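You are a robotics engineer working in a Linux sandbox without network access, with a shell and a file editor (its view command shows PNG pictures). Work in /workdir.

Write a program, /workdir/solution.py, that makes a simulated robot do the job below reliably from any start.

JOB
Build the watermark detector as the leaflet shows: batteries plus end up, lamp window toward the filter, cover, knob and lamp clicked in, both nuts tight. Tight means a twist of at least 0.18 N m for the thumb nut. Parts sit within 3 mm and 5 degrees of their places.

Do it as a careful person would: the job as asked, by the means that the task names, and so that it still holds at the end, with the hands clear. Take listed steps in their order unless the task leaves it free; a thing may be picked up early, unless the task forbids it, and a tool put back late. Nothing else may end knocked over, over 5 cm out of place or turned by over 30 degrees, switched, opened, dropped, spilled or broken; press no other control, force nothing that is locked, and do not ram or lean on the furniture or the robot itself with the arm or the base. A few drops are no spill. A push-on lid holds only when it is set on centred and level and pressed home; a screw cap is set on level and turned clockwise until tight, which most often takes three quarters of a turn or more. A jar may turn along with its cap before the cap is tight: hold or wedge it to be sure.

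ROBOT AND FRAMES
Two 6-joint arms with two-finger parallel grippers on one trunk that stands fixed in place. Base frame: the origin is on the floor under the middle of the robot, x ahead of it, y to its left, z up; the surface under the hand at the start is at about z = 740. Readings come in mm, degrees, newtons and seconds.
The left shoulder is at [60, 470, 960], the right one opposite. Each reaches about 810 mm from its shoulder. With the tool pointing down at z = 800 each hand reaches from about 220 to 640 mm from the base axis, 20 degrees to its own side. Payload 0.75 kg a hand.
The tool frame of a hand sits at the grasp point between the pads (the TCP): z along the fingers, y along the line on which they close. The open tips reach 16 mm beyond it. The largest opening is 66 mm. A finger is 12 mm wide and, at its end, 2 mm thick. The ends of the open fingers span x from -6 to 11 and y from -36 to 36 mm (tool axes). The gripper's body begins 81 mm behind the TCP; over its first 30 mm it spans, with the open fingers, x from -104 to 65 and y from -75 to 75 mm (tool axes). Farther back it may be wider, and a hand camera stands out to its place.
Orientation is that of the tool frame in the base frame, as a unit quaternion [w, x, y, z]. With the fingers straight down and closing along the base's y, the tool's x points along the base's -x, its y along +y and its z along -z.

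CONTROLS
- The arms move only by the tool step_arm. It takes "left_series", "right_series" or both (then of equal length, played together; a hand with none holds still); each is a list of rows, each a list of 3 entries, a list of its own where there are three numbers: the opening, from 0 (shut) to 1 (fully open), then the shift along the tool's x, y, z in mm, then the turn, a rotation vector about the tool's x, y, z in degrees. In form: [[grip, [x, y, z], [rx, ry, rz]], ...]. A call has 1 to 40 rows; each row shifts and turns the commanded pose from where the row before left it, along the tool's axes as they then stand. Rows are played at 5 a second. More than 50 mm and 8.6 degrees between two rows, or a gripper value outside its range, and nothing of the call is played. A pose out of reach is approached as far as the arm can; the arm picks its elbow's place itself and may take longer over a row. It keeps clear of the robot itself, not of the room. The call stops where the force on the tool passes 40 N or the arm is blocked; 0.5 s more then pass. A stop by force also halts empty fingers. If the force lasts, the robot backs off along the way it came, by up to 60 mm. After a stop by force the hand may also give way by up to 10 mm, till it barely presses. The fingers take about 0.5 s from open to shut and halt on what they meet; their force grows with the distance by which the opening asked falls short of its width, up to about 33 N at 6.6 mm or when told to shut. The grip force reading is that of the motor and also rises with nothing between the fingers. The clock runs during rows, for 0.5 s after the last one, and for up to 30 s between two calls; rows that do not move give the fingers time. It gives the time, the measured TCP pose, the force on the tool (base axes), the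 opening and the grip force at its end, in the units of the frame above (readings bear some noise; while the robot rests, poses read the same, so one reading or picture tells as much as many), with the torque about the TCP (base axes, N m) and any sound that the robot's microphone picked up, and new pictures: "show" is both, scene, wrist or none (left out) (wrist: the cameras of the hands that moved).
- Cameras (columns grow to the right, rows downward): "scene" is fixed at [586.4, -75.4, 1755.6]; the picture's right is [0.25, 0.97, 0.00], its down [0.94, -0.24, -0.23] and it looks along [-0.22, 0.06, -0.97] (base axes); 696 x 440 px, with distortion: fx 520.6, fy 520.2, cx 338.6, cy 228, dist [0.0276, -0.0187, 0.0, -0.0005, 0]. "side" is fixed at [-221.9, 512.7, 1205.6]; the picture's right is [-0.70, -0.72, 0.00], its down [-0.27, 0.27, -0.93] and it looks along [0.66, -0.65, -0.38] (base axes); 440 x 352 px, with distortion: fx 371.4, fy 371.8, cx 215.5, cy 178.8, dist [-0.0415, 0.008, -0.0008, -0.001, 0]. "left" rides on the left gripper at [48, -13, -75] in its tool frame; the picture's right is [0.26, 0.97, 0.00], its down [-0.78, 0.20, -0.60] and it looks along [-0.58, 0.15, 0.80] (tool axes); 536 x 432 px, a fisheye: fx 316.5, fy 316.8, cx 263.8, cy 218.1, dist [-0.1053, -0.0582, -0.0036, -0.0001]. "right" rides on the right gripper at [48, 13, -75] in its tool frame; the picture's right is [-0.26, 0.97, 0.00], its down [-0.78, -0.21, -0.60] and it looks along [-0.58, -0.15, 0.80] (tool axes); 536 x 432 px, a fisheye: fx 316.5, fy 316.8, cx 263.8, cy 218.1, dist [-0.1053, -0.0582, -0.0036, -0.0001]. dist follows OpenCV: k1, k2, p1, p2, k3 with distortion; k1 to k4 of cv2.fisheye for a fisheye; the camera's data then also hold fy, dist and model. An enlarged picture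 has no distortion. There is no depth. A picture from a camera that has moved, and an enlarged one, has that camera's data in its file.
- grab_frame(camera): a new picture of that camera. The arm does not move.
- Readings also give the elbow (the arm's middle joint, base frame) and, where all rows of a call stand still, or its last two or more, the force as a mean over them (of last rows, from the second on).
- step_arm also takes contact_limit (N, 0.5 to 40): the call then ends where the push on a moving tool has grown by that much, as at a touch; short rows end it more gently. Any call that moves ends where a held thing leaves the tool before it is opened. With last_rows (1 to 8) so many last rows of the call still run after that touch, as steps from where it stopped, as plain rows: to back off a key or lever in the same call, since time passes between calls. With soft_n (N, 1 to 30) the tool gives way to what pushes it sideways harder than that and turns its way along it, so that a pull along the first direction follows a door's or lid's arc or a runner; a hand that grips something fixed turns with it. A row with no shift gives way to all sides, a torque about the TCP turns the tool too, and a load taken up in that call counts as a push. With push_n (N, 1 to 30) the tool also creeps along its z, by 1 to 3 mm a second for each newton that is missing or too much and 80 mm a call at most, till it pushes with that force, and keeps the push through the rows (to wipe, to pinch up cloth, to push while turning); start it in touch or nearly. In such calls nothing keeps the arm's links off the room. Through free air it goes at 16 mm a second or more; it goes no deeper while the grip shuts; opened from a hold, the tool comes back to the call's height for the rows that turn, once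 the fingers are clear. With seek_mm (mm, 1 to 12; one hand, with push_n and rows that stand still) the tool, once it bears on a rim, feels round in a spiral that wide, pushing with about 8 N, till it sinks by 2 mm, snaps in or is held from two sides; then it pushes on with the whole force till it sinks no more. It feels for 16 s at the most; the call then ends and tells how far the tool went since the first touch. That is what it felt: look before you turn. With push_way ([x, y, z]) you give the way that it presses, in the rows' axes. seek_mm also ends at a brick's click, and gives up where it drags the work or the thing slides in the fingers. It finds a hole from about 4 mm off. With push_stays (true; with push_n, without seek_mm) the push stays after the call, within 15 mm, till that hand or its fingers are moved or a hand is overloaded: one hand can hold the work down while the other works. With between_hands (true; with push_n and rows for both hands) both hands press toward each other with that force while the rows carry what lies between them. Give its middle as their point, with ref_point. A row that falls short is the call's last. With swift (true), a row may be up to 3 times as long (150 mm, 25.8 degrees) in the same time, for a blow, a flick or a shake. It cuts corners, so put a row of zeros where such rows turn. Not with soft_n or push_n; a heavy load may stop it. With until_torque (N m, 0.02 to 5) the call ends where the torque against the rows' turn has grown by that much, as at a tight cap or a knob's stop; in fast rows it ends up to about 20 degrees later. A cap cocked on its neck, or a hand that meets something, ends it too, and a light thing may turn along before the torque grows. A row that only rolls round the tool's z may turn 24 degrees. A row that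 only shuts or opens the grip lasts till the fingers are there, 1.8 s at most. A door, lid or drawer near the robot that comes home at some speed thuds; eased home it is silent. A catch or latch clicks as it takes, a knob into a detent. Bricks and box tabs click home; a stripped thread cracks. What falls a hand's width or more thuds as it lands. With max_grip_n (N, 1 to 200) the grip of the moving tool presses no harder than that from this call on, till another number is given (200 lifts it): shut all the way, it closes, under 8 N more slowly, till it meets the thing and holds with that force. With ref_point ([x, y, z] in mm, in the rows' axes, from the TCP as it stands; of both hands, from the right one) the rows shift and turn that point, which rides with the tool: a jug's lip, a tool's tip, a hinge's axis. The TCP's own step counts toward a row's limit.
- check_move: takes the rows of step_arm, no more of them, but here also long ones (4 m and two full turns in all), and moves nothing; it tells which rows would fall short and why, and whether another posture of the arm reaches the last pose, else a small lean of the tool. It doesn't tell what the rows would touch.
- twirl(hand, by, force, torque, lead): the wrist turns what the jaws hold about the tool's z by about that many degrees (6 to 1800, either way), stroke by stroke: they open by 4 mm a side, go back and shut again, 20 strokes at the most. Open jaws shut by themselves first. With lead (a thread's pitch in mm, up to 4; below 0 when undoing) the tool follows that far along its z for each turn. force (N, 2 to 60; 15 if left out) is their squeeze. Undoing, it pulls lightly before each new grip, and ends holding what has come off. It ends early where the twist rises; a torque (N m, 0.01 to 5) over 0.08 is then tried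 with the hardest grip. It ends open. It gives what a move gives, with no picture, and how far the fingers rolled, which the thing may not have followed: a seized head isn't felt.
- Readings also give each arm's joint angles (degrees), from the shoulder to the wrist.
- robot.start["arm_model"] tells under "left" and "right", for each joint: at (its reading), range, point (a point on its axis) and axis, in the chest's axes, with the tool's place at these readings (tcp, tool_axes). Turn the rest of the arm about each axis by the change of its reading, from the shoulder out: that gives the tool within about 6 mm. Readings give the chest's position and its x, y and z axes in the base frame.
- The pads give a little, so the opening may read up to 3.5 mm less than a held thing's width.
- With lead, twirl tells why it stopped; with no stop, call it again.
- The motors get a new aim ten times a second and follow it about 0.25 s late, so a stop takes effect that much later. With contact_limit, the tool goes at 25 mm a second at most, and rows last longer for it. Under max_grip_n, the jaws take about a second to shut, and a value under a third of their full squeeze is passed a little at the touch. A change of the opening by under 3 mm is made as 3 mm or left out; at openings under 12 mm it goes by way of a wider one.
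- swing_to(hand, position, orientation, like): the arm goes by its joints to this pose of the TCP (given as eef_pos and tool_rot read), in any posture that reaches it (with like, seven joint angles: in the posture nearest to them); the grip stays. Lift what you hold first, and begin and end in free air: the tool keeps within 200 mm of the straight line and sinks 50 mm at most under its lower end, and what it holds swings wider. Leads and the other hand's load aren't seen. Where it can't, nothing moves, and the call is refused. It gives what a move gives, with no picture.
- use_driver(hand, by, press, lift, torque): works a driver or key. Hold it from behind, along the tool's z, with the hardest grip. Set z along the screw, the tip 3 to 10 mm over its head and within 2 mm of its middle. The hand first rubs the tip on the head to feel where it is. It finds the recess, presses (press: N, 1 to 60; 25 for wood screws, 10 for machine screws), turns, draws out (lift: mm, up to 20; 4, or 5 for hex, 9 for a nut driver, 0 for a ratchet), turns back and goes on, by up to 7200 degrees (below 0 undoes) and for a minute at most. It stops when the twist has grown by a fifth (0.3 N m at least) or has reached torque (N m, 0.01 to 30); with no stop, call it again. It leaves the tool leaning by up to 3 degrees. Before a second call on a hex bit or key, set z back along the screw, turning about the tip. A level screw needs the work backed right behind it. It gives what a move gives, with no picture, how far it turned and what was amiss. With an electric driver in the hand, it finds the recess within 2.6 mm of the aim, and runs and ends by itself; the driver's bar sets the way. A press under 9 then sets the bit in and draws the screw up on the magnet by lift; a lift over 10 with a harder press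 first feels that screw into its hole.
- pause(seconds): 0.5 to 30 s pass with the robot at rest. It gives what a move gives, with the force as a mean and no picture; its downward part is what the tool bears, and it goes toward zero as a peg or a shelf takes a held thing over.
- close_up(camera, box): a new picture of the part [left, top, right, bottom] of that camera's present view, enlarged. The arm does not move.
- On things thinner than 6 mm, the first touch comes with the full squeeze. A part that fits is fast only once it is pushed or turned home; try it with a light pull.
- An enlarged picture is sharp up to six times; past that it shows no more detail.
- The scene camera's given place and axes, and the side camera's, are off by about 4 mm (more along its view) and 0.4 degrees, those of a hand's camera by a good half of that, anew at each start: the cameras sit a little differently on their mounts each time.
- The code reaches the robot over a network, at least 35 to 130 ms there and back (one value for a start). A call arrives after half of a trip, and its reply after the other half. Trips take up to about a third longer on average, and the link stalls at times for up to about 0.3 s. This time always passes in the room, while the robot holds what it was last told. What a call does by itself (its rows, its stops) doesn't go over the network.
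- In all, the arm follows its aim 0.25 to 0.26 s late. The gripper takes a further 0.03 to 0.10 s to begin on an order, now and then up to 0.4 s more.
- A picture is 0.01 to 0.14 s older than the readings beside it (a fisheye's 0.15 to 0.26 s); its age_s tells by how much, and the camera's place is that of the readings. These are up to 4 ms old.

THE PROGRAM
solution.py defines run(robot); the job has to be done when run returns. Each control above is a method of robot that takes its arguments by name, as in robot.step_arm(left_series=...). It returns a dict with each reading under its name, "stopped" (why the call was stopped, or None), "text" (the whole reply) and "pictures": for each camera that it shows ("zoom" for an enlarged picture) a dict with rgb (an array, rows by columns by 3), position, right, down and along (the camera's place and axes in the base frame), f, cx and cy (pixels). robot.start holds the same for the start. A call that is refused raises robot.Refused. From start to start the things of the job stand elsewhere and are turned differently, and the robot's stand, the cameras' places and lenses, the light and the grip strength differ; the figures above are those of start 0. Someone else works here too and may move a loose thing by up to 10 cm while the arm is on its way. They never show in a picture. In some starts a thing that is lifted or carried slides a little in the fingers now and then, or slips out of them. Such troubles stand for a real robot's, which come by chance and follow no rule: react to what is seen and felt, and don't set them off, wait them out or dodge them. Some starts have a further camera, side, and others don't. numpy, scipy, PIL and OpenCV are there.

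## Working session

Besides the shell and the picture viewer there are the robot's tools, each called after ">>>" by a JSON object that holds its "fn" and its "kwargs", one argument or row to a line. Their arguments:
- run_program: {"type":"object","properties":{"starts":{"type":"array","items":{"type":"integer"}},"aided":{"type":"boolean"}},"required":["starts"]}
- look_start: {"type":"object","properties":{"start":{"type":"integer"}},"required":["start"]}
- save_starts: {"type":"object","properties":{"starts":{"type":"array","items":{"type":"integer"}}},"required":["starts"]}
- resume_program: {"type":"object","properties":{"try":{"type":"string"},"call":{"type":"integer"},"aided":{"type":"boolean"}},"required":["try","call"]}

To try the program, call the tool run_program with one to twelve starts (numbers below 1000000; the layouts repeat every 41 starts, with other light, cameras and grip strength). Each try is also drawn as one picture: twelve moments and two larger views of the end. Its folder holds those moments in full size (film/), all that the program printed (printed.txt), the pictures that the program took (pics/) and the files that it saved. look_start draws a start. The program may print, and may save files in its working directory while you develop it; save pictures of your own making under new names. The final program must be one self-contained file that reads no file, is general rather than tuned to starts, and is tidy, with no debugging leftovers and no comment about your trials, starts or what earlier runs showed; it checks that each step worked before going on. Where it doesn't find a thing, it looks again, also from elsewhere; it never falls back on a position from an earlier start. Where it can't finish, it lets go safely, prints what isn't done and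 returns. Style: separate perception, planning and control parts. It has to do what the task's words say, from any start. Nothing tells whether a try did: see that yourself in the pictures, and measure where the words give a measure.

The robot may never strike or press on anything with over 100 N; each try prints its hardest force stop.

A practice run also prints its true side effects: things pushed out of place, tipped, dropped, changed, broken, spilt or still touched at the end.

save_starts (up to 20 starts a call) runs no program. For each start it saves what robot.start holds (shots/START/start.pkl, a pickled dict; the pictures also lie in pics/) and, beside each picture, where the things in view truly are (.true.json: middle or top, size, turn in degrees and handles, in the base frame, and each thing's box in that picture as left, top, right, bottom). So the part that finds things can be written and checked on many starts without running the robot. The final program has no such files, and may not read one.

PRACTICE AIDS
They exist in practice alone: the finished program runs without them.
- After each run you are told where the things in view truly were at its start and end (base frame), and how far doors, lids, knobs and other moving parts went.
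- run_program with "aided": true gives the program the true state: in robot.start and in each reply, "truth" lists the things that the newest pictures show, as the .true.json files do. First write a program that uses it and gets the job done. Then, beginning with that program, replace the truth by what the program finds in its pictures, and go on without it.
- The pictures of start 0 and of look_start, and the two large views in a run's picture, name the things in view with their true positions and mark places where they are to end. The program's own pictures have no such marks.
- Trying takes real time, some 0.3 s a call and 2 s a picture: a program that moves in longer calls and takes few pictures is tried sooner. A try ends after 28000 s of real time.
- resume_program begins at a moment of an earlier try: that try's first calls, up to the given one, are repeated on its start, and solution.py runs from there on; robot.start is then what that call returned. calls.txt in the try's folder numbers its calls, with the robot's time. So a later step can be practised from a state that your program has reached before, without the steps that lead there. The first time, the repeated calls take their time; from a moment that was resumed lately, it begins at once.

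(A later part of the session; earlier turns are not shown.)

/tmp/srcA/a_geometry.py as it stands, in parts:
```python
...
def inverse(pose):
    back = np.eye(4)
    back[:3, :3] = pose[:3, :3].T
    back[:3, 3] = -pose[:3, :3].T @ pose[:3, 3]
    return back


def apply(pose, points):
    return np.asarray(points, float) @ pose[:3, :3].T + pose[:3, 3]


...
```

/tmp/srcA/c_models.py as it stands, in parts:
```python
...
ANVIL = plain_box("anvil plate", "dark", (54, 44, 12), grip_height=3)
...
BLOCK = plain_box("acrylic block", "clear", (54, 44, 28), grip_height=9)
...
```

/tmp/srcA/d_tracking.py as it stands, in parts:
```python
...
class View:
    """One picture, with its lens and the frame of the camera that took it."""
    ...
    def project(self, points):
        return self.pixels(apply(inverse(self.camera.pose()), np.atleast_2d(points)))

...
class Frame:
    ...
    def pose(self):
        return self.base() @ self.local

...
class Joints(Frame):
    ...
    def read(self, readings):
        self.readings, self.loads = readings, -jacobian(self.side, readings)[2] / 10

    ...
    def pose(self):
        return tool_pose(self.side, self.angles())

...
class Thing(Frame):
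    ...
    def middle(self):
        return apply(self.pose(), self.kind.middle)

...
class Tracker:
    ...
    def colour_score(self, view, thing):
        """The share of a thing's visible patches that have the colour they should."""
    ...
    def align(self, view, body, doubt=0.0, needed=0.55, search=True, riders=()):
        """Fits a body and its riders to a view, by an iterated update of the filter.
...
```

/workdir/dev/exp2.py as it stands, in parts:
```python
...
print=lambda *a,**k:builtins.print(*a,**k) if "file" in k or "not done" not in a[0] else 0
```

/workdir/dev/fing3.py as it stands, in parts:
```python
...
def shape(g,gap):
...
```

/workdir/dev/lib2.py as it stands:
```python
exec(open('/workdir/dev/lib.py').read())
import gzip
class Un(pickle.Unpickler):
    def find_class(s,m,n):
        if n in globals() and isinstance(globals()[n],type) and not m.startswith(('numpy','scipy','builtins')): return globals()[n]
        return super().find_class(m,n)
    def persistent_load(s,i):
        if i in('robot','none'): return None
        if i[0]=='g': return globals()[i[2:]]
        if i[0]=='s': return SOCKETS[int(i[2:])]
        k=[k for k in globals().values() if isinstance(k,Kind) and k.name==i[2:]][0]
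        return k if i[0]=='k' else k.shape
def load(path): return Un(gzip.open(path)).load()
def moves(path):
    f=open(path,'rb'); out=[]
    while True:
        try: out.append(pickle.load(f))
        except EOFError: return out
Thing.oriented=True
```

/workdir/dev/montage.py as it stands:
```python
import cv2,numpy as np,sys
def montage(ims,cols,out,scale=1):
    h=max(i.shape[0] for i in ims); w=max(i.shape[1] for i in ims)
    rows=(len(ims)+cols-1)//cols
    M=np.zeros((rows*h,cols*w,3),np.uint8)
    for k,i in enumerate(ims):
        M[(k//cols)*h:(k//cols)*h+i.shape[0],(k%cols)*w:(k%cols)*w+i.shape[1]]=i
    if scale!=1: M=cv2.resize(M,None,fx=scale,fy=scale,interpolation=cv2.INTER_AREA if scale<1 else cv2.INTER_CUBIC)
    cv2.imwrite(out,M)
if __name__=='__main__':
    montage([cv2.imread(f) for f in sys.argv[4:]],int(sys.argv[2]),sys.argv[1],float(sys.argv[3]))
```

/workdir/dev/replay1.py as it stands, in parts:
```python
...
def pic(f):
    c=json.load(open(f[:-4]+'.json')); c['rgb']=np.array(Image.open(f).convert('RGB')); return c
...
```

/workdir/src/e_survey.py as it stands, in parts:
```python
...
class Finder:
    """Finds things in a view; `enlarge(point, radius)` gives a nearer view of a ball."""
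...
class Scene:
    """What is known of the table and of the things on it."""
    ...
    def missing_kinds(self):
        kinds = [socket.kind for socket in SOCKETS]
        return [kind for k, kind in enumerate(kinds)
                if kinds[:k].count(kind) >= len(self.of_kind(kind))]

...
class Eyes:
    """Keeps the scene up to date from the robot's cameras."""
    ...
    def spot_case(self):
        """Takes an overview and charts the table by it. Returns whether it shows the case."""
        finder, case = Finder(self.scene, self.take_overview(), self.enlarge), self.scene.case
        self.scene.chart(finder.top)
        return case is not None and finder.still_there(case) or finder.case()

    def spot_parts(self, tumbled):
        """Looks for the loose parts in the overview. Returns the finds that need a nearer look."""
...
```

```bash
cd /workdir && cat dev/replay1.py; cat dev/scores1.py; ls runs/030_start1004/pics | grep zoom.png; ls shots | wc -l
```

```text
"""first survey of a clean run, from its saved pictures"""
exec(open('/workdir/dev/lib2.py').read())
import json
from PIL import Image
def pic(f):
    c=json.load(open(f[:-4]+'.json')); c['rgb']=np.array(Image.open(f).convert('RGB')); return c
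def first_survey(d):
    num=lambda f:int(f.split('/')[-1].split('_')[0])
    Z=iter(sorted(glob.glob(d+'/pics/*_zoom.png'),key=num)); S=iter(sorted(glob.glob(d+'/pics/*_scene.png'),key=num))
    class R:
        start={'pictures':{'scene':pic(next(S))}}
        def grab_frame(camera): return {'pictures':{'scene':pic(next(S))}}
        def close_up(camera,box): return {'pictures':{'zoom':pic(next(Z))}}
    sc=Scene(); e=Eyes(R,sc); e.survey(); return sc,e
if __name__=='__main__':
    sc,e=first_survey(sys.argv[1]); L=sc.of_kind(LEAFLET)[0]
    for part in sc.of_kind(BATTERY):
        pl=Planner(sc,part); r=pl.route(part,SOCKETS[1]); print(part.middle(),apply(inverse(L.pose()),part.middle()),r and (r.side,r.cost,r.direct,lean_of(r.grasp.tool)),len(pl.picks(BATTERY,part.pose())))
        if part.middle()[0]>600:
            cv2.imwrite('view/map.png',((pl.obstacles.tight-TABLE)*2.5).clip(0,255).astype(np.uint8)[::-1,::-1][100:850,150:1150])
            for dx in (-8,-4,0,4,8,12): print(dx,[len(pl.picks(BATTERY,shift(dx,dy)@part.pose())) for dy in (-16,-12,-8,-4,0,4,8)])
exec(open('/workdir/dev/replay1.py').read().split("if __name__")[0]); cv2.setNumThreads(1)
_a=Finder.adopt
def a(s,m): SC.append((round(float(m.score),2),m.kind.name.split()[-1][:5])); return _a(s,m)
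Finder.adopt=a
for d in sys.argv[1:]:
    SC=[]
    try: sc,e=first_survey(d); print(d,sorted(SC)[:3],[k.name for k in sc.missing_kinds()],flush=True)
    except Exception as x: print(d,'ERR',repr(x))
004_zoom.png
005_zoom.png
006_zoom.png
008_zoom.png
009_zoom.png
010_zoom.png
011_zoom.png
012_zoom.png
013_zoom.png
014_zoom.png
015_zoom.png
016_zoom.png
129_zoom.png
130_zoom.png
131_zoom.png
132_zoom.png
133_zoom.png
134_zoom.png
135_zoom.png
136_zoom.png
137_zoom.png
138_zoom.png
139_zoom.png
140_zoom.png
40
```

```bash
cd /workdir && cat src/c_models.py | sed -n 1,325p
```

```text
# ======================================================================================
# Models of the fingers and of the kit
# ======================================================================================

TABLE = 740.0
DECK = 32.0
SHAFT_TOP = 44.0
BRACKET_TOP = 56.0
STUD_TOP = 104.0
UP, DOWN = (0, 0, 1), (0, 0, -1)


def rectangle(x0, x1, y0, y1):
    return [(x0, y0), (x1, y0), (x1, y1), (x0, y1)]


def centred(width, depth, x=0.0, y=0.0):
    return rectangle(x - width / 2, x + width / 2, y - depth / 2, y + depth / 2)


class Solid:
    """A convex body."""

    def __init__(self, corners):
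        self.corners = np.array(corners, float)
        self.planes = np.unique(ConvexHull(self.corners).equations.round(5), axis=0)

    def holds(self, points, growth):
        return (points @ self.planes[:, :3].T + self.planes[:, 3] < growth).all(axis=-1)

    def hides(self, points, eye, growth):
        """Whether the body, grown a little, cuts the line from each point to the eye."""
        near = points @ self.planes[:, :3].T + self.planes[:, 3] - growth
        far = self.planes[:, :3] @ eye + self.planes[:, 3] - growth
        crossing = near / np.where(abs(near - far) < 1e-9, 1e-9, near - far)
        enters = np.where(near > 0, np.where(far > 0, 2.0, crossing), 0.0).max(axis=1)
        leaves = np.where((near <= 0) & (far > 0), crossing, 1.0).min(axis=1)
        return enters < leaves


class Shape:
    """The edges, the bulk and the colours of a rigid thing."""

    def __init__(self, spacing=3.0):
        self.spacing = spacing
        self.points, self.tangents = [], []
        self.rods, self.solids, self.patches = [], [], []

    def line(self, start, end):
        start, end = np.array(start, float), np.array(end, float)
        count = max(2, round(np.linalg.norm(end - start) / self.spacing))
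        self.points.append(np.linspace(start, end, count + 2)[1:-1])
        self.tangents.append(np.tile(unit(end - start), (count, 1)))
        return self

    def loop(self, corners):
        for k, corner in enumerate(corners):
            self.line(corners[k - 1], corner)
        return self

    def outline(self, corners, z):
        return self.loop([(*corner, z) for corner in corners])

    def circle(self, radius, z, x=0.0, y=0.0):
        spokes = ring(1.0, max(10, round(2.4 * radius)))
        self.points.append(np.c_[spokes * radius + [x, y], np.full(len(spokes), z)])
        self.tangents.append(np.c_[-spokes[:, 1], spokes[:, 0], np.zeros(len(spokes))])
        return self

    def bulk(self, corners, low, high):
        self.solids.append(Solid([(*corner, z) for corner in corners for z in (low, high)]))
        return self

    def cage(self, corners, low, high):
        for corner in corners:
            self.line((*corner, low), (*corner, high))
        return self.outline(corners, low).outline(corners, high)

    def box(self, width, depth, height):
        return self.cage(centred(width, depth), 0, height).bulk(centred(width, depth), 0, height)

    def rod(self, radius, low, high, x=0.0, y=0.0):
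        self.rods.append((np.array([x, y]), radius, np.arange(low + 2, high - 1.5, 2.5)))
        return self.bulk(ring(radius, 16) + [x, y], low, high)

    def paint(self, colour, normal, xs, ys, zs):
        self.patches.append((colour, np.array(normal, float), lattice(xs, ys, zs)))
        return self

    def paint_box(self, colour, size):
        for axis, sign in itertools.product(range(3), (-1, 1)):
            spans = [np.array([-0.38, 0.38]) * length for length in size]
            spans[axis] = np.array([sign * size[axis] / 2])
            self.paint(colour, sign * np.eye(3)[axis], spans[0], spans[1], spans[2] + size[2] / 2)
        return self

    def paint_ends(self, colour, spread, low, high):
        span = -spread, spread
        return self.paint(colour, UP, span, span, [high]).paint(colour, DOWN, span, span, [low])

    def paint_round(self, colour, radius, zs):
        for x, y in ring(1.0, 12):
            self.paint(colour, (x, y, 0), [radius * x], [radius * y], zs)
        return self

    def edges(self, eye):
        """Points on the edges, and on the outlines of rods as an eye sees them, with tangents."""
        points, tangents = list(self.points), list(self.tangents)
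        for middle, radius, heights in self.rods:
            toward = eye[:2] - middle
            spread = np.arccos(radius / max(radius, np.hypot(*toward)))
            for angle in np.arctan2(toward[1], toward[0]) + np.array([-spread, spread]):
                foot = middle + radius * np.array([np.cos(angle), np.sin(angle)])
                points.append(np.c_[np.tile(foot, (len(heights), 1)), heights])
                tangents.append(np.tile([0.0, 0.0, 1.0], (len(heights), 1)))
        return np.concatenate(points), np.concatenate(tangents)

    def corners(self):
        return np.concatenate([solid.corners for solid in self.solids])


# Cross-sections of a finger: z, lowest and highest x, inner and outer y beyond half the gap.
FINGER_SECTIONS = np.array([[TIP, -0.8, 9.2, 0.0, 1.7], [-40.0, -20.6, 20.2, 5.4, 25.6],
                            [-50.0, -24.0, 33.0, 6.3, 30.0], [-81.0, -30.0, 36.0, 6.3, 42.0]])


def fingers_shape(gap):
    shape = Shape(spacing=2.0)
    for sign in (1, -1):
        sections = [[(x, sign * (gap / 2 + y), z) for x, y in rectangle(*spans)]
                    for z, *spans in FINGER_SECTIONS]
        shape.solids += [Solid(lower + upper) for lower, upper in zip(sections, sections[1:])]
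        tip, root = np.array(sections[:2])
        shape.line(tip[0], tip[1]).line(tip[1], tip[0])
        for corner in range(3):
            shape.line(tip[corner], 0.25 * tip[corner] + 0.75 * root[corner])
    return shape


def case_shape():
    """The body with its wells, shaft and slots, and the brackets and studs of the press."""
    body = centred(184, 119.8)
    shape = Shape(spacing=4.0).cage(body, 2, DECK).bulk(body, 2, DECK)
    shape.paint("blue", UP, (-86, -40, 82), (-48, 0, 48), [DECK])
    shape.circle(13.75, DECK, -66, 6).circle(13.75, DECK, -66, 36)
    shape.rod(2.9, DECK, SHAFT_TOP, -66, -38)
    shape.outline(centred(45.6, 9.7, 22, 20), DECK).outline(centred(41.4, 21.7, 22, 42), DECK)
    bracket = np.array([(16.4, 23), (16.4, 26.2), (31.7, 26.2), (31.7, -26.2),
                        (16.4, -26.2), (16.4, -23), (28.2, -23), (28.2, 23)])
    for sign in (1, -1):
        corners = bracket * [sign, 1] + [22, -14]
        shape.cage(corners, DECK, BRACKET_TOP)
        for wall in ([0, 1, 2, 7], [2, 3, 6, 7], [3, 4, 5, 6]):
            shape.bulk(corners[wall], DECK - 1, BRACKET_TOP)
        shape.rod(2.9, DECK, STUD_TOP, 22 + 42 * sign, -14)
    return shape


def battery_shape():
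    shape = Shape().rod(13, 0, 48).circle(13, 0).circle(13, 34.7).circle(13, 48).circle(3.2, 50)
    shape.paint_round("green", 13, (8, 30)).paint_round("yellow", 13, [42])
    return shape.paint_ends("grey", 6, 0, 48)


def knob_shape():
    shape = Shape().rod(11, 0, 15.2).circle(10.9, 0.3).circle(10.9, 15.2).circle(3.5, 0)
    return shape.paint_ends("dark", 5, 0, 16).paint_round("dark", 11, [8])


def nut_shape():
    shape = Shape().rod(13.5, 3, 14).circle(13.5, 3).circle(13.6, 14).circle(3.1, 14)
    shape.circle(3.1, 0).circle(8, 0).bulk(ring(8, 12), 0, 3)
    return shape.paint_ends("brass", 6.5, 3, 14).paint_round("brass", 13.5, [8])


def cover_shape():
    return Shape().box(34, 64, 40).outline(centred(29, 59), 0).paint_box("blue", (34, 64, 40))


def carrier_shape():
    shape = Shape().box(54, 44, 10).paint_box("red", (54, 44, 10))
    return shape.outline(centred(26.2, 31.2), 10)


def lamp_shape():
    shape = Shape().box(40, 20, 52).paint_box("pale", (40, 20, 52))
    shape.paint("yellow", (0, -1, 0), (-8, -3, 3, 8), [-10], (39, 42, 45))
    return shape.paint("pale", (0, 1, 0), (-8, -3, 3, 8), [10], (39, 42, 45))


def bridge_shape():
    shape = Shape().outline(centred(106, 44), 9).bulk(centred(106, 44), 0, 9)
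    shape.paint("grey", (0, 0, 1), (-44, -24, 24, 44), (-14, 14), [9])
    return shape.circle(16.1, 9).circle(3.9, 9, 42).circle(3.9, 9, -42)


def leaflet_shape():
    board = [(-210, 0, 1), (210, 0, 1), (210, 135, 265), (-210, 135, 265)]
    shape = Shape(spacing=10.0).loop(board)
    shape.solids.append(Solid(board + [(-210, 193, 0), (210, 193, 0)]))
    return shape


@dataclass(eq=False)
class Kind:
    """A sort of thing.

    It looks the same in `turns` turns about its z axis, and also upside down if it is `plain`.
    The edges of its `mark` tell one face from the opposite one. Fingers take it across its middle
    or at one of its `handles` (x, y, yaw, width), with their tips `grip_height` above its foot.
    """
    name: str
    size: tuple
    shape: Shape
    turns: int = 2
    grip_height: float = 2.5
    handles: tuple = ()
    plain: bool = False
    mark: Shape = None

    @property
    def is_round(self):
        return self.turns > 2

    @property
    def radius(self):
        return self.size[0] / 2 if self.is_round else np.hypot(*self.size[:2]) / 2

    @property
    def middle(self):
        return np.array([0.0, 0.0, self.size[2] / 2])

    def rests(self):
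        """The ways in which it can lie on the origin: upright, upside down, and on its sides."""
        width, depth, height = self.size
        ways = [(height, turn()), (height, turn(x=180)), (depth, turn(x=90)), (width, turn(y=90)),
                (depth, turn(x=-90)), (width, turn(y=-90))]
        return [shift(z=tall / 2) @ way @ shift(*-self.middle) for tall, way in ways]

    def distinct_rests(self):
        """Those of its rests that can be told apart."""
        rests = self.rests()[:{1: 6, 2: 4}.get(self.turns, 3)]
        return rests[:1] + rests[2:] if self.plain else rests

    def uprightness(self, pose):
        """1 for a pose in which it stands as it must, 0 on its side and -1 on its head."""
        return abs(pose[2, 2]) if self.plain else pose[2, 2]

    def way_of(self, pose):
        """The number of the rest that a pose is nearest to."""
        return int(np.argmax([rest[2, :3] @ pose[2, :3] for rest in self.rests()]))

    def flips(self, pose):
        """A pose, and those after half a turn about each axis through the middle."""
        return [pose @ shift(*self.middle) @ way @ shift(*-self.middle)
                for way in (turn(), turn(z=180), turn(x=180), turn(y=180))]

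    def twins(self, pose):
        return [pose @ turn(z=360 * k / self.turns) for k in range(self.turns)]


def plain_box(name, colour, size, grip_height):
    shape = Shape().box(*size).paint_box(colour, size)
    return Kind(name, size, shape, grip_height=grip_height, plain=True)


CASE = Kind("detector case", (184, 120, DECK), case_shape(), turns=1, grip_height=35,
            handles=((-2, -14, 0, 53), (46, -14, 0, 53),
                     (-14.5, -14, 90, 17), (58.5, -14, 90, 17)))
BATTERY = Kind("battery", (26, 26, 50), battery_shape(), turns=24, grip_height=27)
KNOB = Kind("dimmer knob", (22, 22, 16), knob_shape(), turns=24, grip_height=4,
            mark=Shape().circle(3.3, 0))
COVER = Kind("battery cover", (34, 64, 40), cover_shape(), grip_height=16,
             mark=Shape().outline(centred(29, 59), 0))
ANVIL = plain_box("anvil plate", "dark", (54, 44, 12), grip_height=3)
CARRIER = Kind("stamp carrier", (54, 44, 10), carrier_shape(),
               mark=Shape().outline(centred(26.2, 31.2), 10))
BLOCK = plain_box("acrylic block", "clear", (54, 44, 28), grip_height=9)
FILTER = plain_box("orange filter", "orange", (44, 8, 62), grip_height=44)
LAMP = Kind("plug-in lamp", (40, 20, 52), lamp_shape(), turns=1, grip_height=30,
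            mark=Shape().loop([(x, -10, z) for x, z in rectangle(-13.8, 13.8, 33.8, 47.3)]))
BRIDGE = Kind("pressure bridge", (106, 44, 9), bridge_shape(), plain=True,
              handles=((34.5, 0, 90, 37), (-34.5, 0, 90, 37)))
NUT = Kind("thumb nut", (27, 27, 14), nut_shape(), turns=24, grip_height=4.5,
           mark=Shape().circle(8, 0).circle(8.1, 2.9))
STAND = Kind("filter stand", (60, 32, 16), Shape().box(60, 32, 16))
LEAFLET = Kind("leaflet", (420, 193, 265), leaflet_shape(), turns=1)
TABLE_TOP = Kind("table", (2000, 2000, TABLE), Shape().bulk(centred(2000, 2000), 0, TABLE))
STAND_FLOOR = 4.0
LEAFLET_SLOPE = 265 / 135
THREAD_PITCH, THREAD_START = 1.0, 97.3


@dataclass(eq=False)
class Socket:
    """A part's place on the case: its foot meets the mouth at `mouth` and is home at `seat`."""
    kind: Kind
    x: float
    y: float
    mouth: float
    seat: float
    clicks: bool = False

    def at(self, height):
        return shift(self.x, self.y, height)


# The steps of the leaflet, in its order.
SOCKETS = [
    Socket(BATTERY, -66, 36, DECK, 18),
    Socket(BATTERY, -66, 6, DECK, 18),
    Socket(KNOB, -66, -38, SHAFT_TOP, DECK, clicks=True),
    Socket(COVER, -66, 21, 66, DECK, clicks=True),
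    Socket(ANVIL, 22, -14, BRACKET_TOP, DECK),
    Socket(CARRIER, 22, -14, BRACKET_TOP, 44),
    Socket(BLOCK, 22, -14, BRACKET_TOP, 54),
    Socket(FILTER, 22, 20, DECK, 18),
    Socket(LAMP, 22, 42, DECK, 18, clicks=True),
    Socket(BRIDGE, 22, -14, STUD_TOP, 82),
    Socket(NUT, -20, -14, STUD_TOP, 91),
    Socket(NUT, 64, -14, STUD_TOP, 91),
]
STUDS = [socket for socket in SOCKETS if socket.kind is NUT]
```

```bash
cd /workdir && cat dev/lib2.py; cat > dev/replay2.py <<'EOF'
"""first survey of a run, from its saved pictures: all (spot, kind) scores"""
exec(open('/workdir/dev/replay1.py').read().split("def first_survey")[0]); cv2.setNumThreads(1)
num=lambda f:int(f.split('/')[-1].split('_')[0])
def first_survey(d):
    S=sorted(glob.glob(d+'/pics/*_scene.png'),key=num); end=num(S[2]) if len(S)>2 else 1e9
    Z=[pic(f) for f in sorted(glob.glob(d+'/pics/*_zoom.png'),key=num) if num(f)<min(end,40)]
    class R:
        start={'pictures':{'scene':pic(S[0])}}
        def grab_frame(camera): return {'pictures':{'scene':pic(S[1])}}
    sc=Scene(); e=Eyes(R,sc); V=[]
    def enlarge(point,radius):
        if not V: V.extend(View(z,e.camera) for z in Z)
        def room(v):
            size=np.array(v.valid.shape[::-1]); scale=v.focal[0]/apply(inverse(e.camera.pose()),point)[2]; p=v.project(point)[0]
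            r=min(p.min(),(size-p).min())/scale
            return min(r,radius*0.9)+scale*0.01
        return max(V,key=room)
    e.enlarge=enlarge
    e.spot_case(); doubtful=e.spot_parts(False); return sc,e,doubtful
if __name__=='__main__':
    _m=Finder.matches_at
    def m(s,spot,area,*a):
        r=list(_m(s,spot,area,*a)); print(spot.round(),area and round(area),[(x.kind.name.split()[-1][:5],round(float(x.score),2)) for x in r]); return r
    Finder.matches_at=m
    _s=Finder.score
    def s_(s,view,thing,**k):
        share=s.tracker.align(view,thing,**k); c=s.tracker.colour_score(view,thing)
        if thing.kind in(ANVIL,BLOCK) and share>.5: print('    ',thing.kind.name,thing.middle().round(),round(share,2),round(c,2))
        return share*(0.4+0.6*c)
    Finder.score=s_
    for d in sys.argv[1:]:
        print(d); sc,e,db=first_survey(d); print([k.name for k in sc.missing_kinds()],[t.kind.name for t in db])
EOF
python3 dev/replay2.py runs/030_start1004 runs/029_start1004; grep -n "def colours_of" -A32 src/d_tracking.py; grep -n "def colour_score" -A22 src/d_tracking.py; grep -n "def tones_of" -A8 src/d_tracking.py
```

```text
exec(open('/workdir/dev/lib.py').read())
import gzip
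class Un(pickle.Unpickler):
    def find_class(s,m,n):
        if n in globals() and isinstance(globals()[n],type) and not m.startswith(('numpy','scipy','builtins')): return globals()[n]
        return super().find_class(m,n)
    def persistent_load(s,i):
        if i in('robot','none'): return None
        if i[0]=='g': return globals()[i[2:]]
        if i[0]=='s': return SOCKETS[int(i[2:])]
        k=[k for k in globals().values() if isinstance(k,Kind) and k.name==i[2:]][0]
        return k if i[0]=='k' else k.shape
def load(path): return Un(gzip.open(path)).load()
def moves(path):
    f=open(path,'rb'); out=[]
    while True:
        try: out.append(pickle.load(f))
        except EOFError: return out
Thing.oriented=True
runs/030_start1004
     anvil plate [240.  82. 746.] 1.0 1.0
     acrylic block [244.  79. 754.] 0.79 0.0
[237.  83.] 2576 [('cover', 0.38), ('plate', 1.0), ('carri', 0.28), ('block', 0.32), ('lamp', 0.0)]
[283.  -9.] 886 [('batte', 0.9), ('knob', 0.23), ('filte', 0.2), ('lamp', 0.39), ('nut', 0.65)]
     anvil plate [428. 324. 746.] 0.5 0.75
     acrylic block [429. 319. 754.] 0.59 0.0
[420. 328.] 3588 [('cover', 0.99), ('plate', 0.34), ('carri', 0.13), ('block', 0.19), ('bridg', 0.0)]
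[254. 254.] 1562 [('batte', 0.23), ('knob', 0.0), ('filte', 0.21), ('lamp', 1.0), ('nut', 0.0)]
[208. 206.] 698 [('batte', 0.35), ('knob', 0.17), ('filte', 0.22), ('nut', 0.95)]
[305. 346.] 440 [('knob', 0.98), ('nut', 0.22)]
[ 311. -113.] 636 [('batte', 0.41), ('knob', 0.0), ('filte', 0.33), ('lamp', 0.3), ('nut', 0.94)]
[531. 377.] 950 [('batte', 0.22), ('knob', 0.16), ('filte', 0.94), ('nut', 0.22)]
[ 486. -160.] 5354 [('bridg', 0.99)]
     anvil plate [ 388. -173.  746.] 0.99 1.0
     acrylic block [ 390. -171.  754.] 0.99 1.0
[ 385. -173.] 2818 [('cover', 0.22), ('plate', 0.99), ('carri', 0.31), ('block', 0.99)]
[680. 310.] 780 [('batte', 0.95), ('knob', 0.14), ('filte', 0.29), ('nut', 0.66)]
     acrylic block [760. 237. 754.] 0.6 0.0
[776. 250.] 4718 [('cover', 0.2), ('block', 0.19), ('bridg', 0.66)]
[427. 514.] 7554 [('bridg', 0.13)]
[341. 507.] 422 [('knob', 0.24), ('nut', 0.41)]
     anvil plate [ 328. -254.  746.] 0.9 0.0
     acrylic block [ 331. -252.  754.] 0.8 0.0
[ 325. -255.] 3140 [('cover', 0.21), ('plate', 0.36), ('carri', 1.0), ('block', 0.32)]
[] []
runs/029_start1004
     anvil plate [240.  82. 746.] 1.0 1.0
     acrylic block [244.  79. 754.] 0.91 0.0
[237.  83.] 2576 [('cover', 0.44), ('plate', 1.0), ('carri', 0.3), ('block', 0.37), ('lamp', 0.11)]
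[283.  -9.] 910 [('batte', 0.91), ('knob', 0.26), ('filte', 0.22), ('lamp', 0.37), ('nut', 0.65)]
     anvil plate [428. 324. 746.] 0.5 0.75
     acrylic block [429. 319. 754.] 0.6 0.0
[420. 328.] 3588 [('cover', 0.99), ('plate', 0.34), ('carri', 0.13), ('block', 0.19), ('bridg', 0.0)]
[254. 254.] 1566 [('batte', 0.23), ('knob', 0.1), ('filte', 0.2), ('lamp', 1.0), ('nut', 0.0)]
[208. 206.] 698 [('batte', 0.34), ('knob', 0.14), ('filte', 0.22), ('nut', 0.95)]
[305. 346.] 440 [('knob', 0.98), ('nut', 0.21)]
[ 311. -113.] 636 [('batte', 0.41), ('knob', 0.0), ('filte', 0.33), ('lamp', 0.31), ('nut', 0.94)]
[531. 377.] 950 [('batte', 0.22), ('knob', 0.16), ('filte', 0.95), ('nut', 0.21)]
[ 486. -160.] 5354 [('bridg', 0.99)]
     anvil plate [ 388. -173.  746.] 0.99 1.0
     acrylic block [ 390. -171.  754.] 0.99 1.0
[ 385. -173.] 2820 [('cover', 0.22), ('plate', 0.99), ('carri', 0.31), ('block', 0.99)]
[680. 310.] 780 [('batte', 0.95), ('knob', 0.0), ('filte', 0.29), ('nut', 0.66)]
     acrylic block [760. 237. 754.] 0.63 0.0
[776. 250.] 4718 [('cover', 0.19), ('block', 0.2), ('bridg', 0.66)]
[427. 514.] 7554 [('bridg', 0.13)]
[342. 507.] 450 [('knob', 0.26), ('nut', 0.33)]
     anvil plate [ 328. -254.  746.] 0.89 0.0
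     acrylic block [ 331. -252.  754.] 0.82 0.0
[ 325. -255.] 3140 [('cover', 0.2), ('plate', 0.36), ('carri', 1.0), ('block', 0.33)]
[] []
35:def colours_of(rgb, wood):
36-    """For each colour name, which pixels may be of it; `wood` is the tone of the table."""
37-    tones = tones_of(rgb) - wood
38-    red, yellow, light = tones[..., 0] + WOOD_HUE[0], tones[..., 1] + WOOD_HUE[1], tones[..., 2]
39-    grey = (abs(red) < 0.08) & (abs(yellow) < 0.12)
40-    brown = (red > 0.075) & (red < 0.33) & (yellow > np.maximum(0.12, 0.9 * red)) & (yellow < 0.42)
41-    return {
42-        "wood": brown & (light > -1.3),
43-        "blue": (yellow < 0.06) & (red + yellow < np.where(light < -0.4, 0.07, -0.09)),
44-        "red": (red > 0.33) & (yellow < 0.55 * red),
45-        "orange": (red > 0.19) & (yellow > 0.9 * red) & (red + yellow > 0.5),
46-        "yellow": (yellow > 0.5) & (red < 0.5 * yellow),
47-        "brass": (yellow > np.where(light > 0.35, 0.1, 0.4)) & (red < 0.55 * yellow),
48-        "green": (red < -0.05) & (yellow > 0.15),
49-        "grey": grey,
50-        "glare": light > 0.2,
51-        "dark": grey & (light < 0.1) | (light < -0.6) & (abs(red - 0.1) < 0.2) & (yellow < 0.35),
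52-        "pale": (abs(red - 0.05) < 0.12) & (abs(yellow - 0.12) < 0.18) & (light > -0.7),
53-        "clear": (abs(red) < 0.11) & (abs(yellow - 0.11) < 0.13) & (abs(light) < 0.45),
54-    }
55-
56-
57-class View:
58-    """One picture, with its lens and the frame of the camera that took it."""
59-
60-    def __init__(self, picture, camera):
61-        self.camera = camera
62-        self.image = cv2.GaussianBlur(picture["rgb"].astype(np.float32), (0, 0), 0.8)
63-        self.focal = np.array([picture["f"], picture.get("fy", picture["f"])])
64-        self.centre = np.array([picture["cx"], picture["cy"]])
65-        self.dist = np.array(picture.get("dist", np.zeros(4)))
66-        self.fisheye = picture.get("model") == "fisheye"
67-        self.valid = np.zeros(self.image.shape[:2], bool)
347:    def colour_score(self, view, thing):
348-        """The share of a thing's visible patches that have the colour they should."""
349-        eye = (inverse(thing.pose()) @ view.camera.pose())[:3, 3]
350-        patches = [(colour, point) for colour, normal, points in thing.shape.patches
351-                   for point in points if unit(eye - point) @ normal > 0.12]
352-        if not patches:
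353-            return 0.0
354-        points = np.array([point for _, point in patches])
355-        wood = self.wood_near(view, thing.middle())
356-        colours = colours_of(view.colours_at(apply(thing.pose(), points)), wood)
357-        right = np.array([colours[colour][k] for k, (colour, _) in enumerate(patches)])
358-        shown = self.in_sight(view, thing, points) & (right | ~colours["glare"])
359-        return right[shown].sum() / max(shown.sum(), 2)
360-
361-    def mark_vote(self, view, thing):
362-        """1 if a thing's mark shows where it should, -1 if not, and 0 if the view cannot tell."""
363-        points, tangents = thing.kind.mark.edges(eye=None)
364-        shown = self.in_sight(view, thing, points)
365-        if shown.sum() < 0.5 * len(points):
366-            return 0
367-        pixels, normals, _, _ = self.linearise(view, thing, points[shown], tangents[shown])
368-        if min(cv2.minAreaRect(pixels.astype(np.float32))[1]) < 5:
369-            return 0
29:def tones_of(rgb):
30-    """Log red over green, log green over blue, and log green."""
31-    red, green, blue = np.moveaxis(np.log(np.asarray(rgb, np.float32) + 6), -1, 0)
32-    return np.stack([red - green, green - blue, green], axis=-1)
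33-
34-
35-def colours_of(rgb, wood):
36-    """For each colour name, which pixels may be of it; `wood` is the tone of the table."""
37-    tones = tones_of(rgb) - wood
```

```bash
cd /workdir && python3 dev/montage.py view/m.png 4 0.45 runs/030_start1004/pics/003_scene.png runs/030_start1004/pics/00[4-9]_zoom.png runs/030_start1004/pics/01[0-5]_zoom.png
```

```text
(no output)
```

View /workdir/view/m.png

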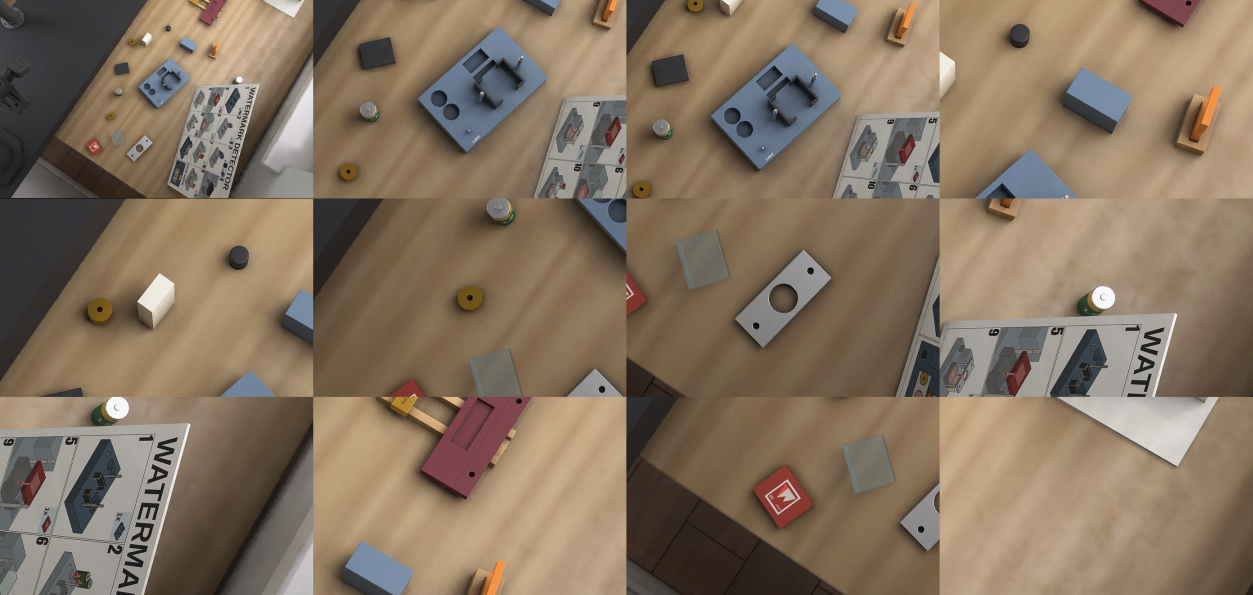

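```bash
cd /workdir && cat dev/truth.py; cat dev/lib.py; grep -n "def wood_near" -A16 src/d_tracking.py; ls -d runs/*/ | wc -l; ls runs/*/pics/000_scene.png | wc -l; ls shots | tr '\n' ' '; df -h /workdir | tail -1
```

```text
import json,glob,numpy as np
def truth(s):
    out=[]
    for f in glob.glob(f'/workdir/shots/{s%41}/pics/*.true.json'):
        for x in json.load(open(f))['things']:
            if not any(o['name']==x['name'] and np.linalg.norm(np.subtract(o['centre'],x['centre']))<3 for o in out): out.append(x)
    return out
import glob,sys,pickle,time,os
sys.path.insert(0,'/workdir/dev')
for _f in sorted(glob.glob('/workdir/src/*.py')): exec(compile(open(_f).read(),_f,'exec'))
from montage import montage
from truth import truth
np.set_printoptions(suppress=True,linewidth=200,precision=2)
exec(open('/workdir/dev/draw.py').read())
338:    def wood_near(self, view, point):
339-        """The tone of the bare table round a point, which tells the colour of the light there."""
340-        rings = np.concatenate([ring(radius, 24) for radius in np.geomspace(25, 300, 16)])
341-        around = np.c_[rings + point[:2], np.full(len(rings), TABLE)]
342-        around = around[self.in_sight(view, Thing(TABLE_TOP, None, np.eye(4)), around)][:90]
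343-        if not len(around):
344-            return np.r_[WOOD_HUE, WOOD_LIGHT]
345-        return np.median(tones_of(view.colours_at(around)), axis=0)
346-
347-    def colour_score(self, view, thing):
348-        """The share of a thing's visible patches that have the colour they should."""
349-        eye = (inverse(thing.pose()) @ view.camera.pose())[:3, 3]
350-        patches = [(colour, point) for colour, normal, points in thing.shape.patches
351-                   for point in points if unit(eye - point) @ normal > 0.12]
352-        if not patches:
353-            return 0.0
354-        points = np.array([point for _, point in patches])
130
125
0 1 10 11 12 13 14 15 16 17 18 19 2 20 21 22 23 24 25 26 27 28 29 3 30 31 32 33 34 35 36 37 38 39 4 5 6 7 8 9 /dev/vda        252G   14G   68G  18% /
```

```bash
cd /workdir && sed -n 1,215p src/h_skills.py
```

```text
# ======================================================================================
# Control: what the hands can do under the eyes of their cameras
# ======================================================================================

SNUG_TORQUE, LEAST_TORQUE, TIGHT_TORQUE = 0.15, 0.2, 0.25
CLICK_FORCES = (8, 14, 20, 24)
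CALIBRATION_POSTURES = ((440, 960, 15, 0), (510, 910, 0, 50), (510, 910, 0, -50))


class Hands:
    """The skills of the two arms. One arm works at a time, while the other is parked."""

    def __init__(self, robot, scene, eyes):
        self.scene, self.tracker, self.eyes = scene, scene.tracker, eyes
        self.arms = {side: Arm(robot, hand) for side, hand in self.tracker.hands.items()}

    # Looking

    def look(self, arm, focus=None):
        return self.eyes.look(arm.hand, arm.picture(), focus)

    def watch(self, arm, thing, shift_allowed=25, turn_allowed=30):
        """Looks at a thing that has to be about where it was. Returns all things seen."""
        before = thing.pose()
        seen = self.look(arm, thing)
        if thing not in seen and thing in self.scene.loose_parts():
            self.scene.lose(thing)
        change = six_of(inverse(before) @ thing.pose())
        turned = np.linalg.norm(change[3:5] if thing.kind.is_round else change[3:])
        if thing not in seen or np.linalg.norm(change[:3]) > shift_allowed or turned > turn_allowed:
            raise Trouble(f"the {thing.kind.name} is not where it was")
        return seen

    def peer(self, point, bearing, distances=(180, 240)):
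        """Takes a hand's camera to see a point from about a bearing. Returns the arm, or None."""
        viewpoint = Planner(self.scene).viewpoint(point, bearing, distances)
        if viewpoint is None:
            return None
        side, tool = viewpoint
        self.arms[side].opening = FULL_GAP
        self.travel(self.arms[side], tool)
        return self.arms[side]

    def inspect(self, thing, bearing):
        """Looks at a thing from a bearing. Returns whether it was seen."""
        arm = self.peer(thing.middle(), bearing)
        return arm is not None and thing in self.look(arm, thing)

    def seek(self, point, bearing, thorough):
        """Looks round a point for any parts that are missing; for a thorough look, from near."""
        distances = (190, 250) if thorough else (250,)
        if self.scene.missing_kinds() and (arm := self.peer(point, bearing, distances)):
            self.eyes.seek(arm.hand, arm.picture(), point, thorough)

    def seek_case(self, point):
        """Looks round a point for the case, from well above its studs. Returns whether it shows."""
        arm = self.peer(point, 180, (330,))
        return arm is not None and self.eyes.finder_in(arm.hand, arm.picture()).case_by_hand()

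    def refit(self, part):
        """Finds a part anew from near."""
        point = part.middle()
        if arm := self.peer(point, 180):
            self.tracker.remove(part)
            self.eyes.seek(arm.hand, arm.picture(), point, thorough=True)

    def mind_table(self):
        """Keeps away from wherever a loose thing may have been moved meanwhile."""
        for thing in self.eyes.glance():
            if thing is self.scene.case:
                raise Trouble("the case has been moved")
            self.scene.doubt(thing)

    def calibrate(self, arm):
        """Looks at the kit in a few postures, from which the tracker learns the arm's errors."""
        toward = self.scene.case.pose()[:2, 3] - SHOULDER[arm.side][:2]
        bearing = np.degrees(np.arctan2(toward[1], toward[0]))
        for radius, height, tilt, roll in CALIBRATION_POSTURES:
            place = SHOULDER[arm.side][:2] + unit(toward) * min(radius, np.hypot(*toward))
            self.travel(arm, upright(*place, bearing + roll, height) @ turn(y=180 - tilt))
            self.look(arm)

    # Moving

    def travel(self, arm, goal):
        """Takes a hand that is in free air to a pose, over all that stands between."""
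        self.park_all(besides=arm)
        if arm.adrift:
            arm.swing(tool_pose(arm.side, arm.command))
        part, gap = self.held(arm), max(arm.gap, arm.opening)
        load = apply(part.local, skin_of(part.kind)) if part else NO_LOAD
        path = Planner(self.scene, part).path(arm.side, arm.hand.pose(), goal, gap, load)
        if path is None:
            raise Trouble(f"the {arm.side} arm has no free path")
        arm.move(path, 0.55 if part else 0.8)
        arm.learn_sag()

    def park(self, arm):
        if not arm.parked:
            self.travel(arm, PARKED[arm.side])
            arm.parked = arm.adrift = True

    def park_all(self, besides=None):
        for arm in self.arms.values():
            if arm is not besides:
                self.park(arm)

    def fold_up(self):
        """Takes both arms from their start to where they leave the table in view."""
        for side, arm in self.arms.items():
            arm.swing(PARKED[side])
            arm.parked = True

    def reach(self, arm, goal, slack):
        """Brings an open hand that is near a pose right there, but for some slack in its height."""
        stalls = 0
        for _ in range(6):
            if arm.height() < goal[2, 3] - slack - 0.5:
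                arm.glide(shift(z=5) @ goal)
            arm.trim(arm.hand, goal, 0.8, 1.5, tries=4)
            height = arm.height() - goal[2, 3]
            if height < slack or stalls == 2:
                break
            stalls = stalls + 1 if arm.dip(height) < 0.5 else 0
        if arm.height() > goal[2, 3] + 4:
            raise Trouble("the fingers bear on something")

    # Taking and setting down

    def held(self, arm):
        return next((thing for thing in self.scene.things if thing.parent is arm.hand), None)

    def grasp_on(self, arm):
        return Grasp(inverse(self.held(arm).local), arm.gap + 1)

    def grip(self, arm, thing, grasp):
        """Closes a hand on a thing."""
        def above(height):
            return shift(z=height) @ thing.pose() @ grasp.tool

        clear = max(12.0, thing.top() + 4 - apply(above(0), [0, 0, TIP])[2])
        is_low = min(thing.kind.size) < 20 and thing.kind is not FILTER
        arm.opening = opening_for(grasp.width, PICK_ROOM)
        self.travel(arm, above(clear + 22))
        self.watch(arm, thing, 10, 12)
        arm.glide(above(clear))
        arm.trim(arm.hand, above(clear), (arm.opening - grasp.width) / 4, 2.5, tries=5)
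        arm.glide(above(2))
        self.look(arm, thing)
        self.reach(arm, above(0), 1.5 if is_low else 2.5)
        arm.set_fingers(0)
        if not max(2, grasp.width - 18) < arm.gap < grasp.width + 4:
            raise Trouble(f"the fingers missed the {thing.kind.name}")

    def take(self, route):
        """Grips and lifts a part, which rides on the hand from then on. Returns the arm."""
        arm = self.arms[route.side]
        self.grip(arm, route.part, route.grasp)
        self.tracker.attach(route.part, arm.hand, [1.0, 1.0, 0.5, 1.5, 1.5, 2.0])
        arm.rise(30)
        self.watch(arm, route.part)
        self.mind_table()
        return arm

    def lower(self, arm, goal):
        """Lowers a held part straight toward a goal, till it bears on something."""
        part = self.held(arm)
        while (height := part.pose()[2, 3] - goal[2, 3]) > 3:
            step = min(height, 14)
            arm.glide(shift(z=height - step) @ goal @ inverse(part.local), 0.2)
            if part.pose()[2, 3] - goal[2, 3] > height - 0.4 * step:
                break
        for _ in range(5):
            if arm.dip(4) < 1.0:
                break

    def release(self, arm, parent, room):
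        """Lets go of a part that now rests on the table (no parent) or on the case."""
        part = self.held(arm)
        self.tracker.attach(part, parent, in_space(1, 1.5))
        arm.relax()
        arm.set_fingers(opening_for(arm.gap + 1, room))
        arm.rise(part.top() + TIP + 18 - arm.height())

    def set_down(self, arm, socket=None, shunned=None):
        """Puts a held part on the table, within reach for a socket or out of a shunned area."""
        part = self.held(arm)
        if part.kind.plain and landing_way(part.kind, self.grasp_on(arm)) == 1:
            part.local = part.local @ part.kind.rests()[1]
        planner = Planner(self.scene, part)
        fitting = planner.fitting_picks(socket) if socket else []
        for retakes in (favourites(fitting), fitting, []):
            goal = planner.set_down(part.kind, arm.side, self.grasp_on(arm), retakes, shunned)
            if goal is not None:
                break
        else:
            self.let_down(arm)
            raise Trouble(f"there is no room for the {part.kind.name}")
        self.travel(arm, shift(z=20) @ goal @ inverse(part.local))
        self.look(arm, part)
        self.lower(arm, goal)
        self.release(arm, None, PICK_ROOM)
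        self.tracker.attach(part, None, on_table(2, 2), shift(*(part.pose() - goal)[:2, 3]) @ goal)
        self.watch(arm, part)

    def let_down(self, arm):
        """Lets go of a held part on whatever is right below it."""
        part = self.held(arm)
        self.lower(arm, shift(z=TABLE - part.middle()[2]) @ part.pose())
        self.release(arm, None, PICK_ROOM)
        self.scene.lose(part)

    def slide_case(self, step):
        """Draws the case over the table by one of its brackets."""
        case = self.scene.case
```

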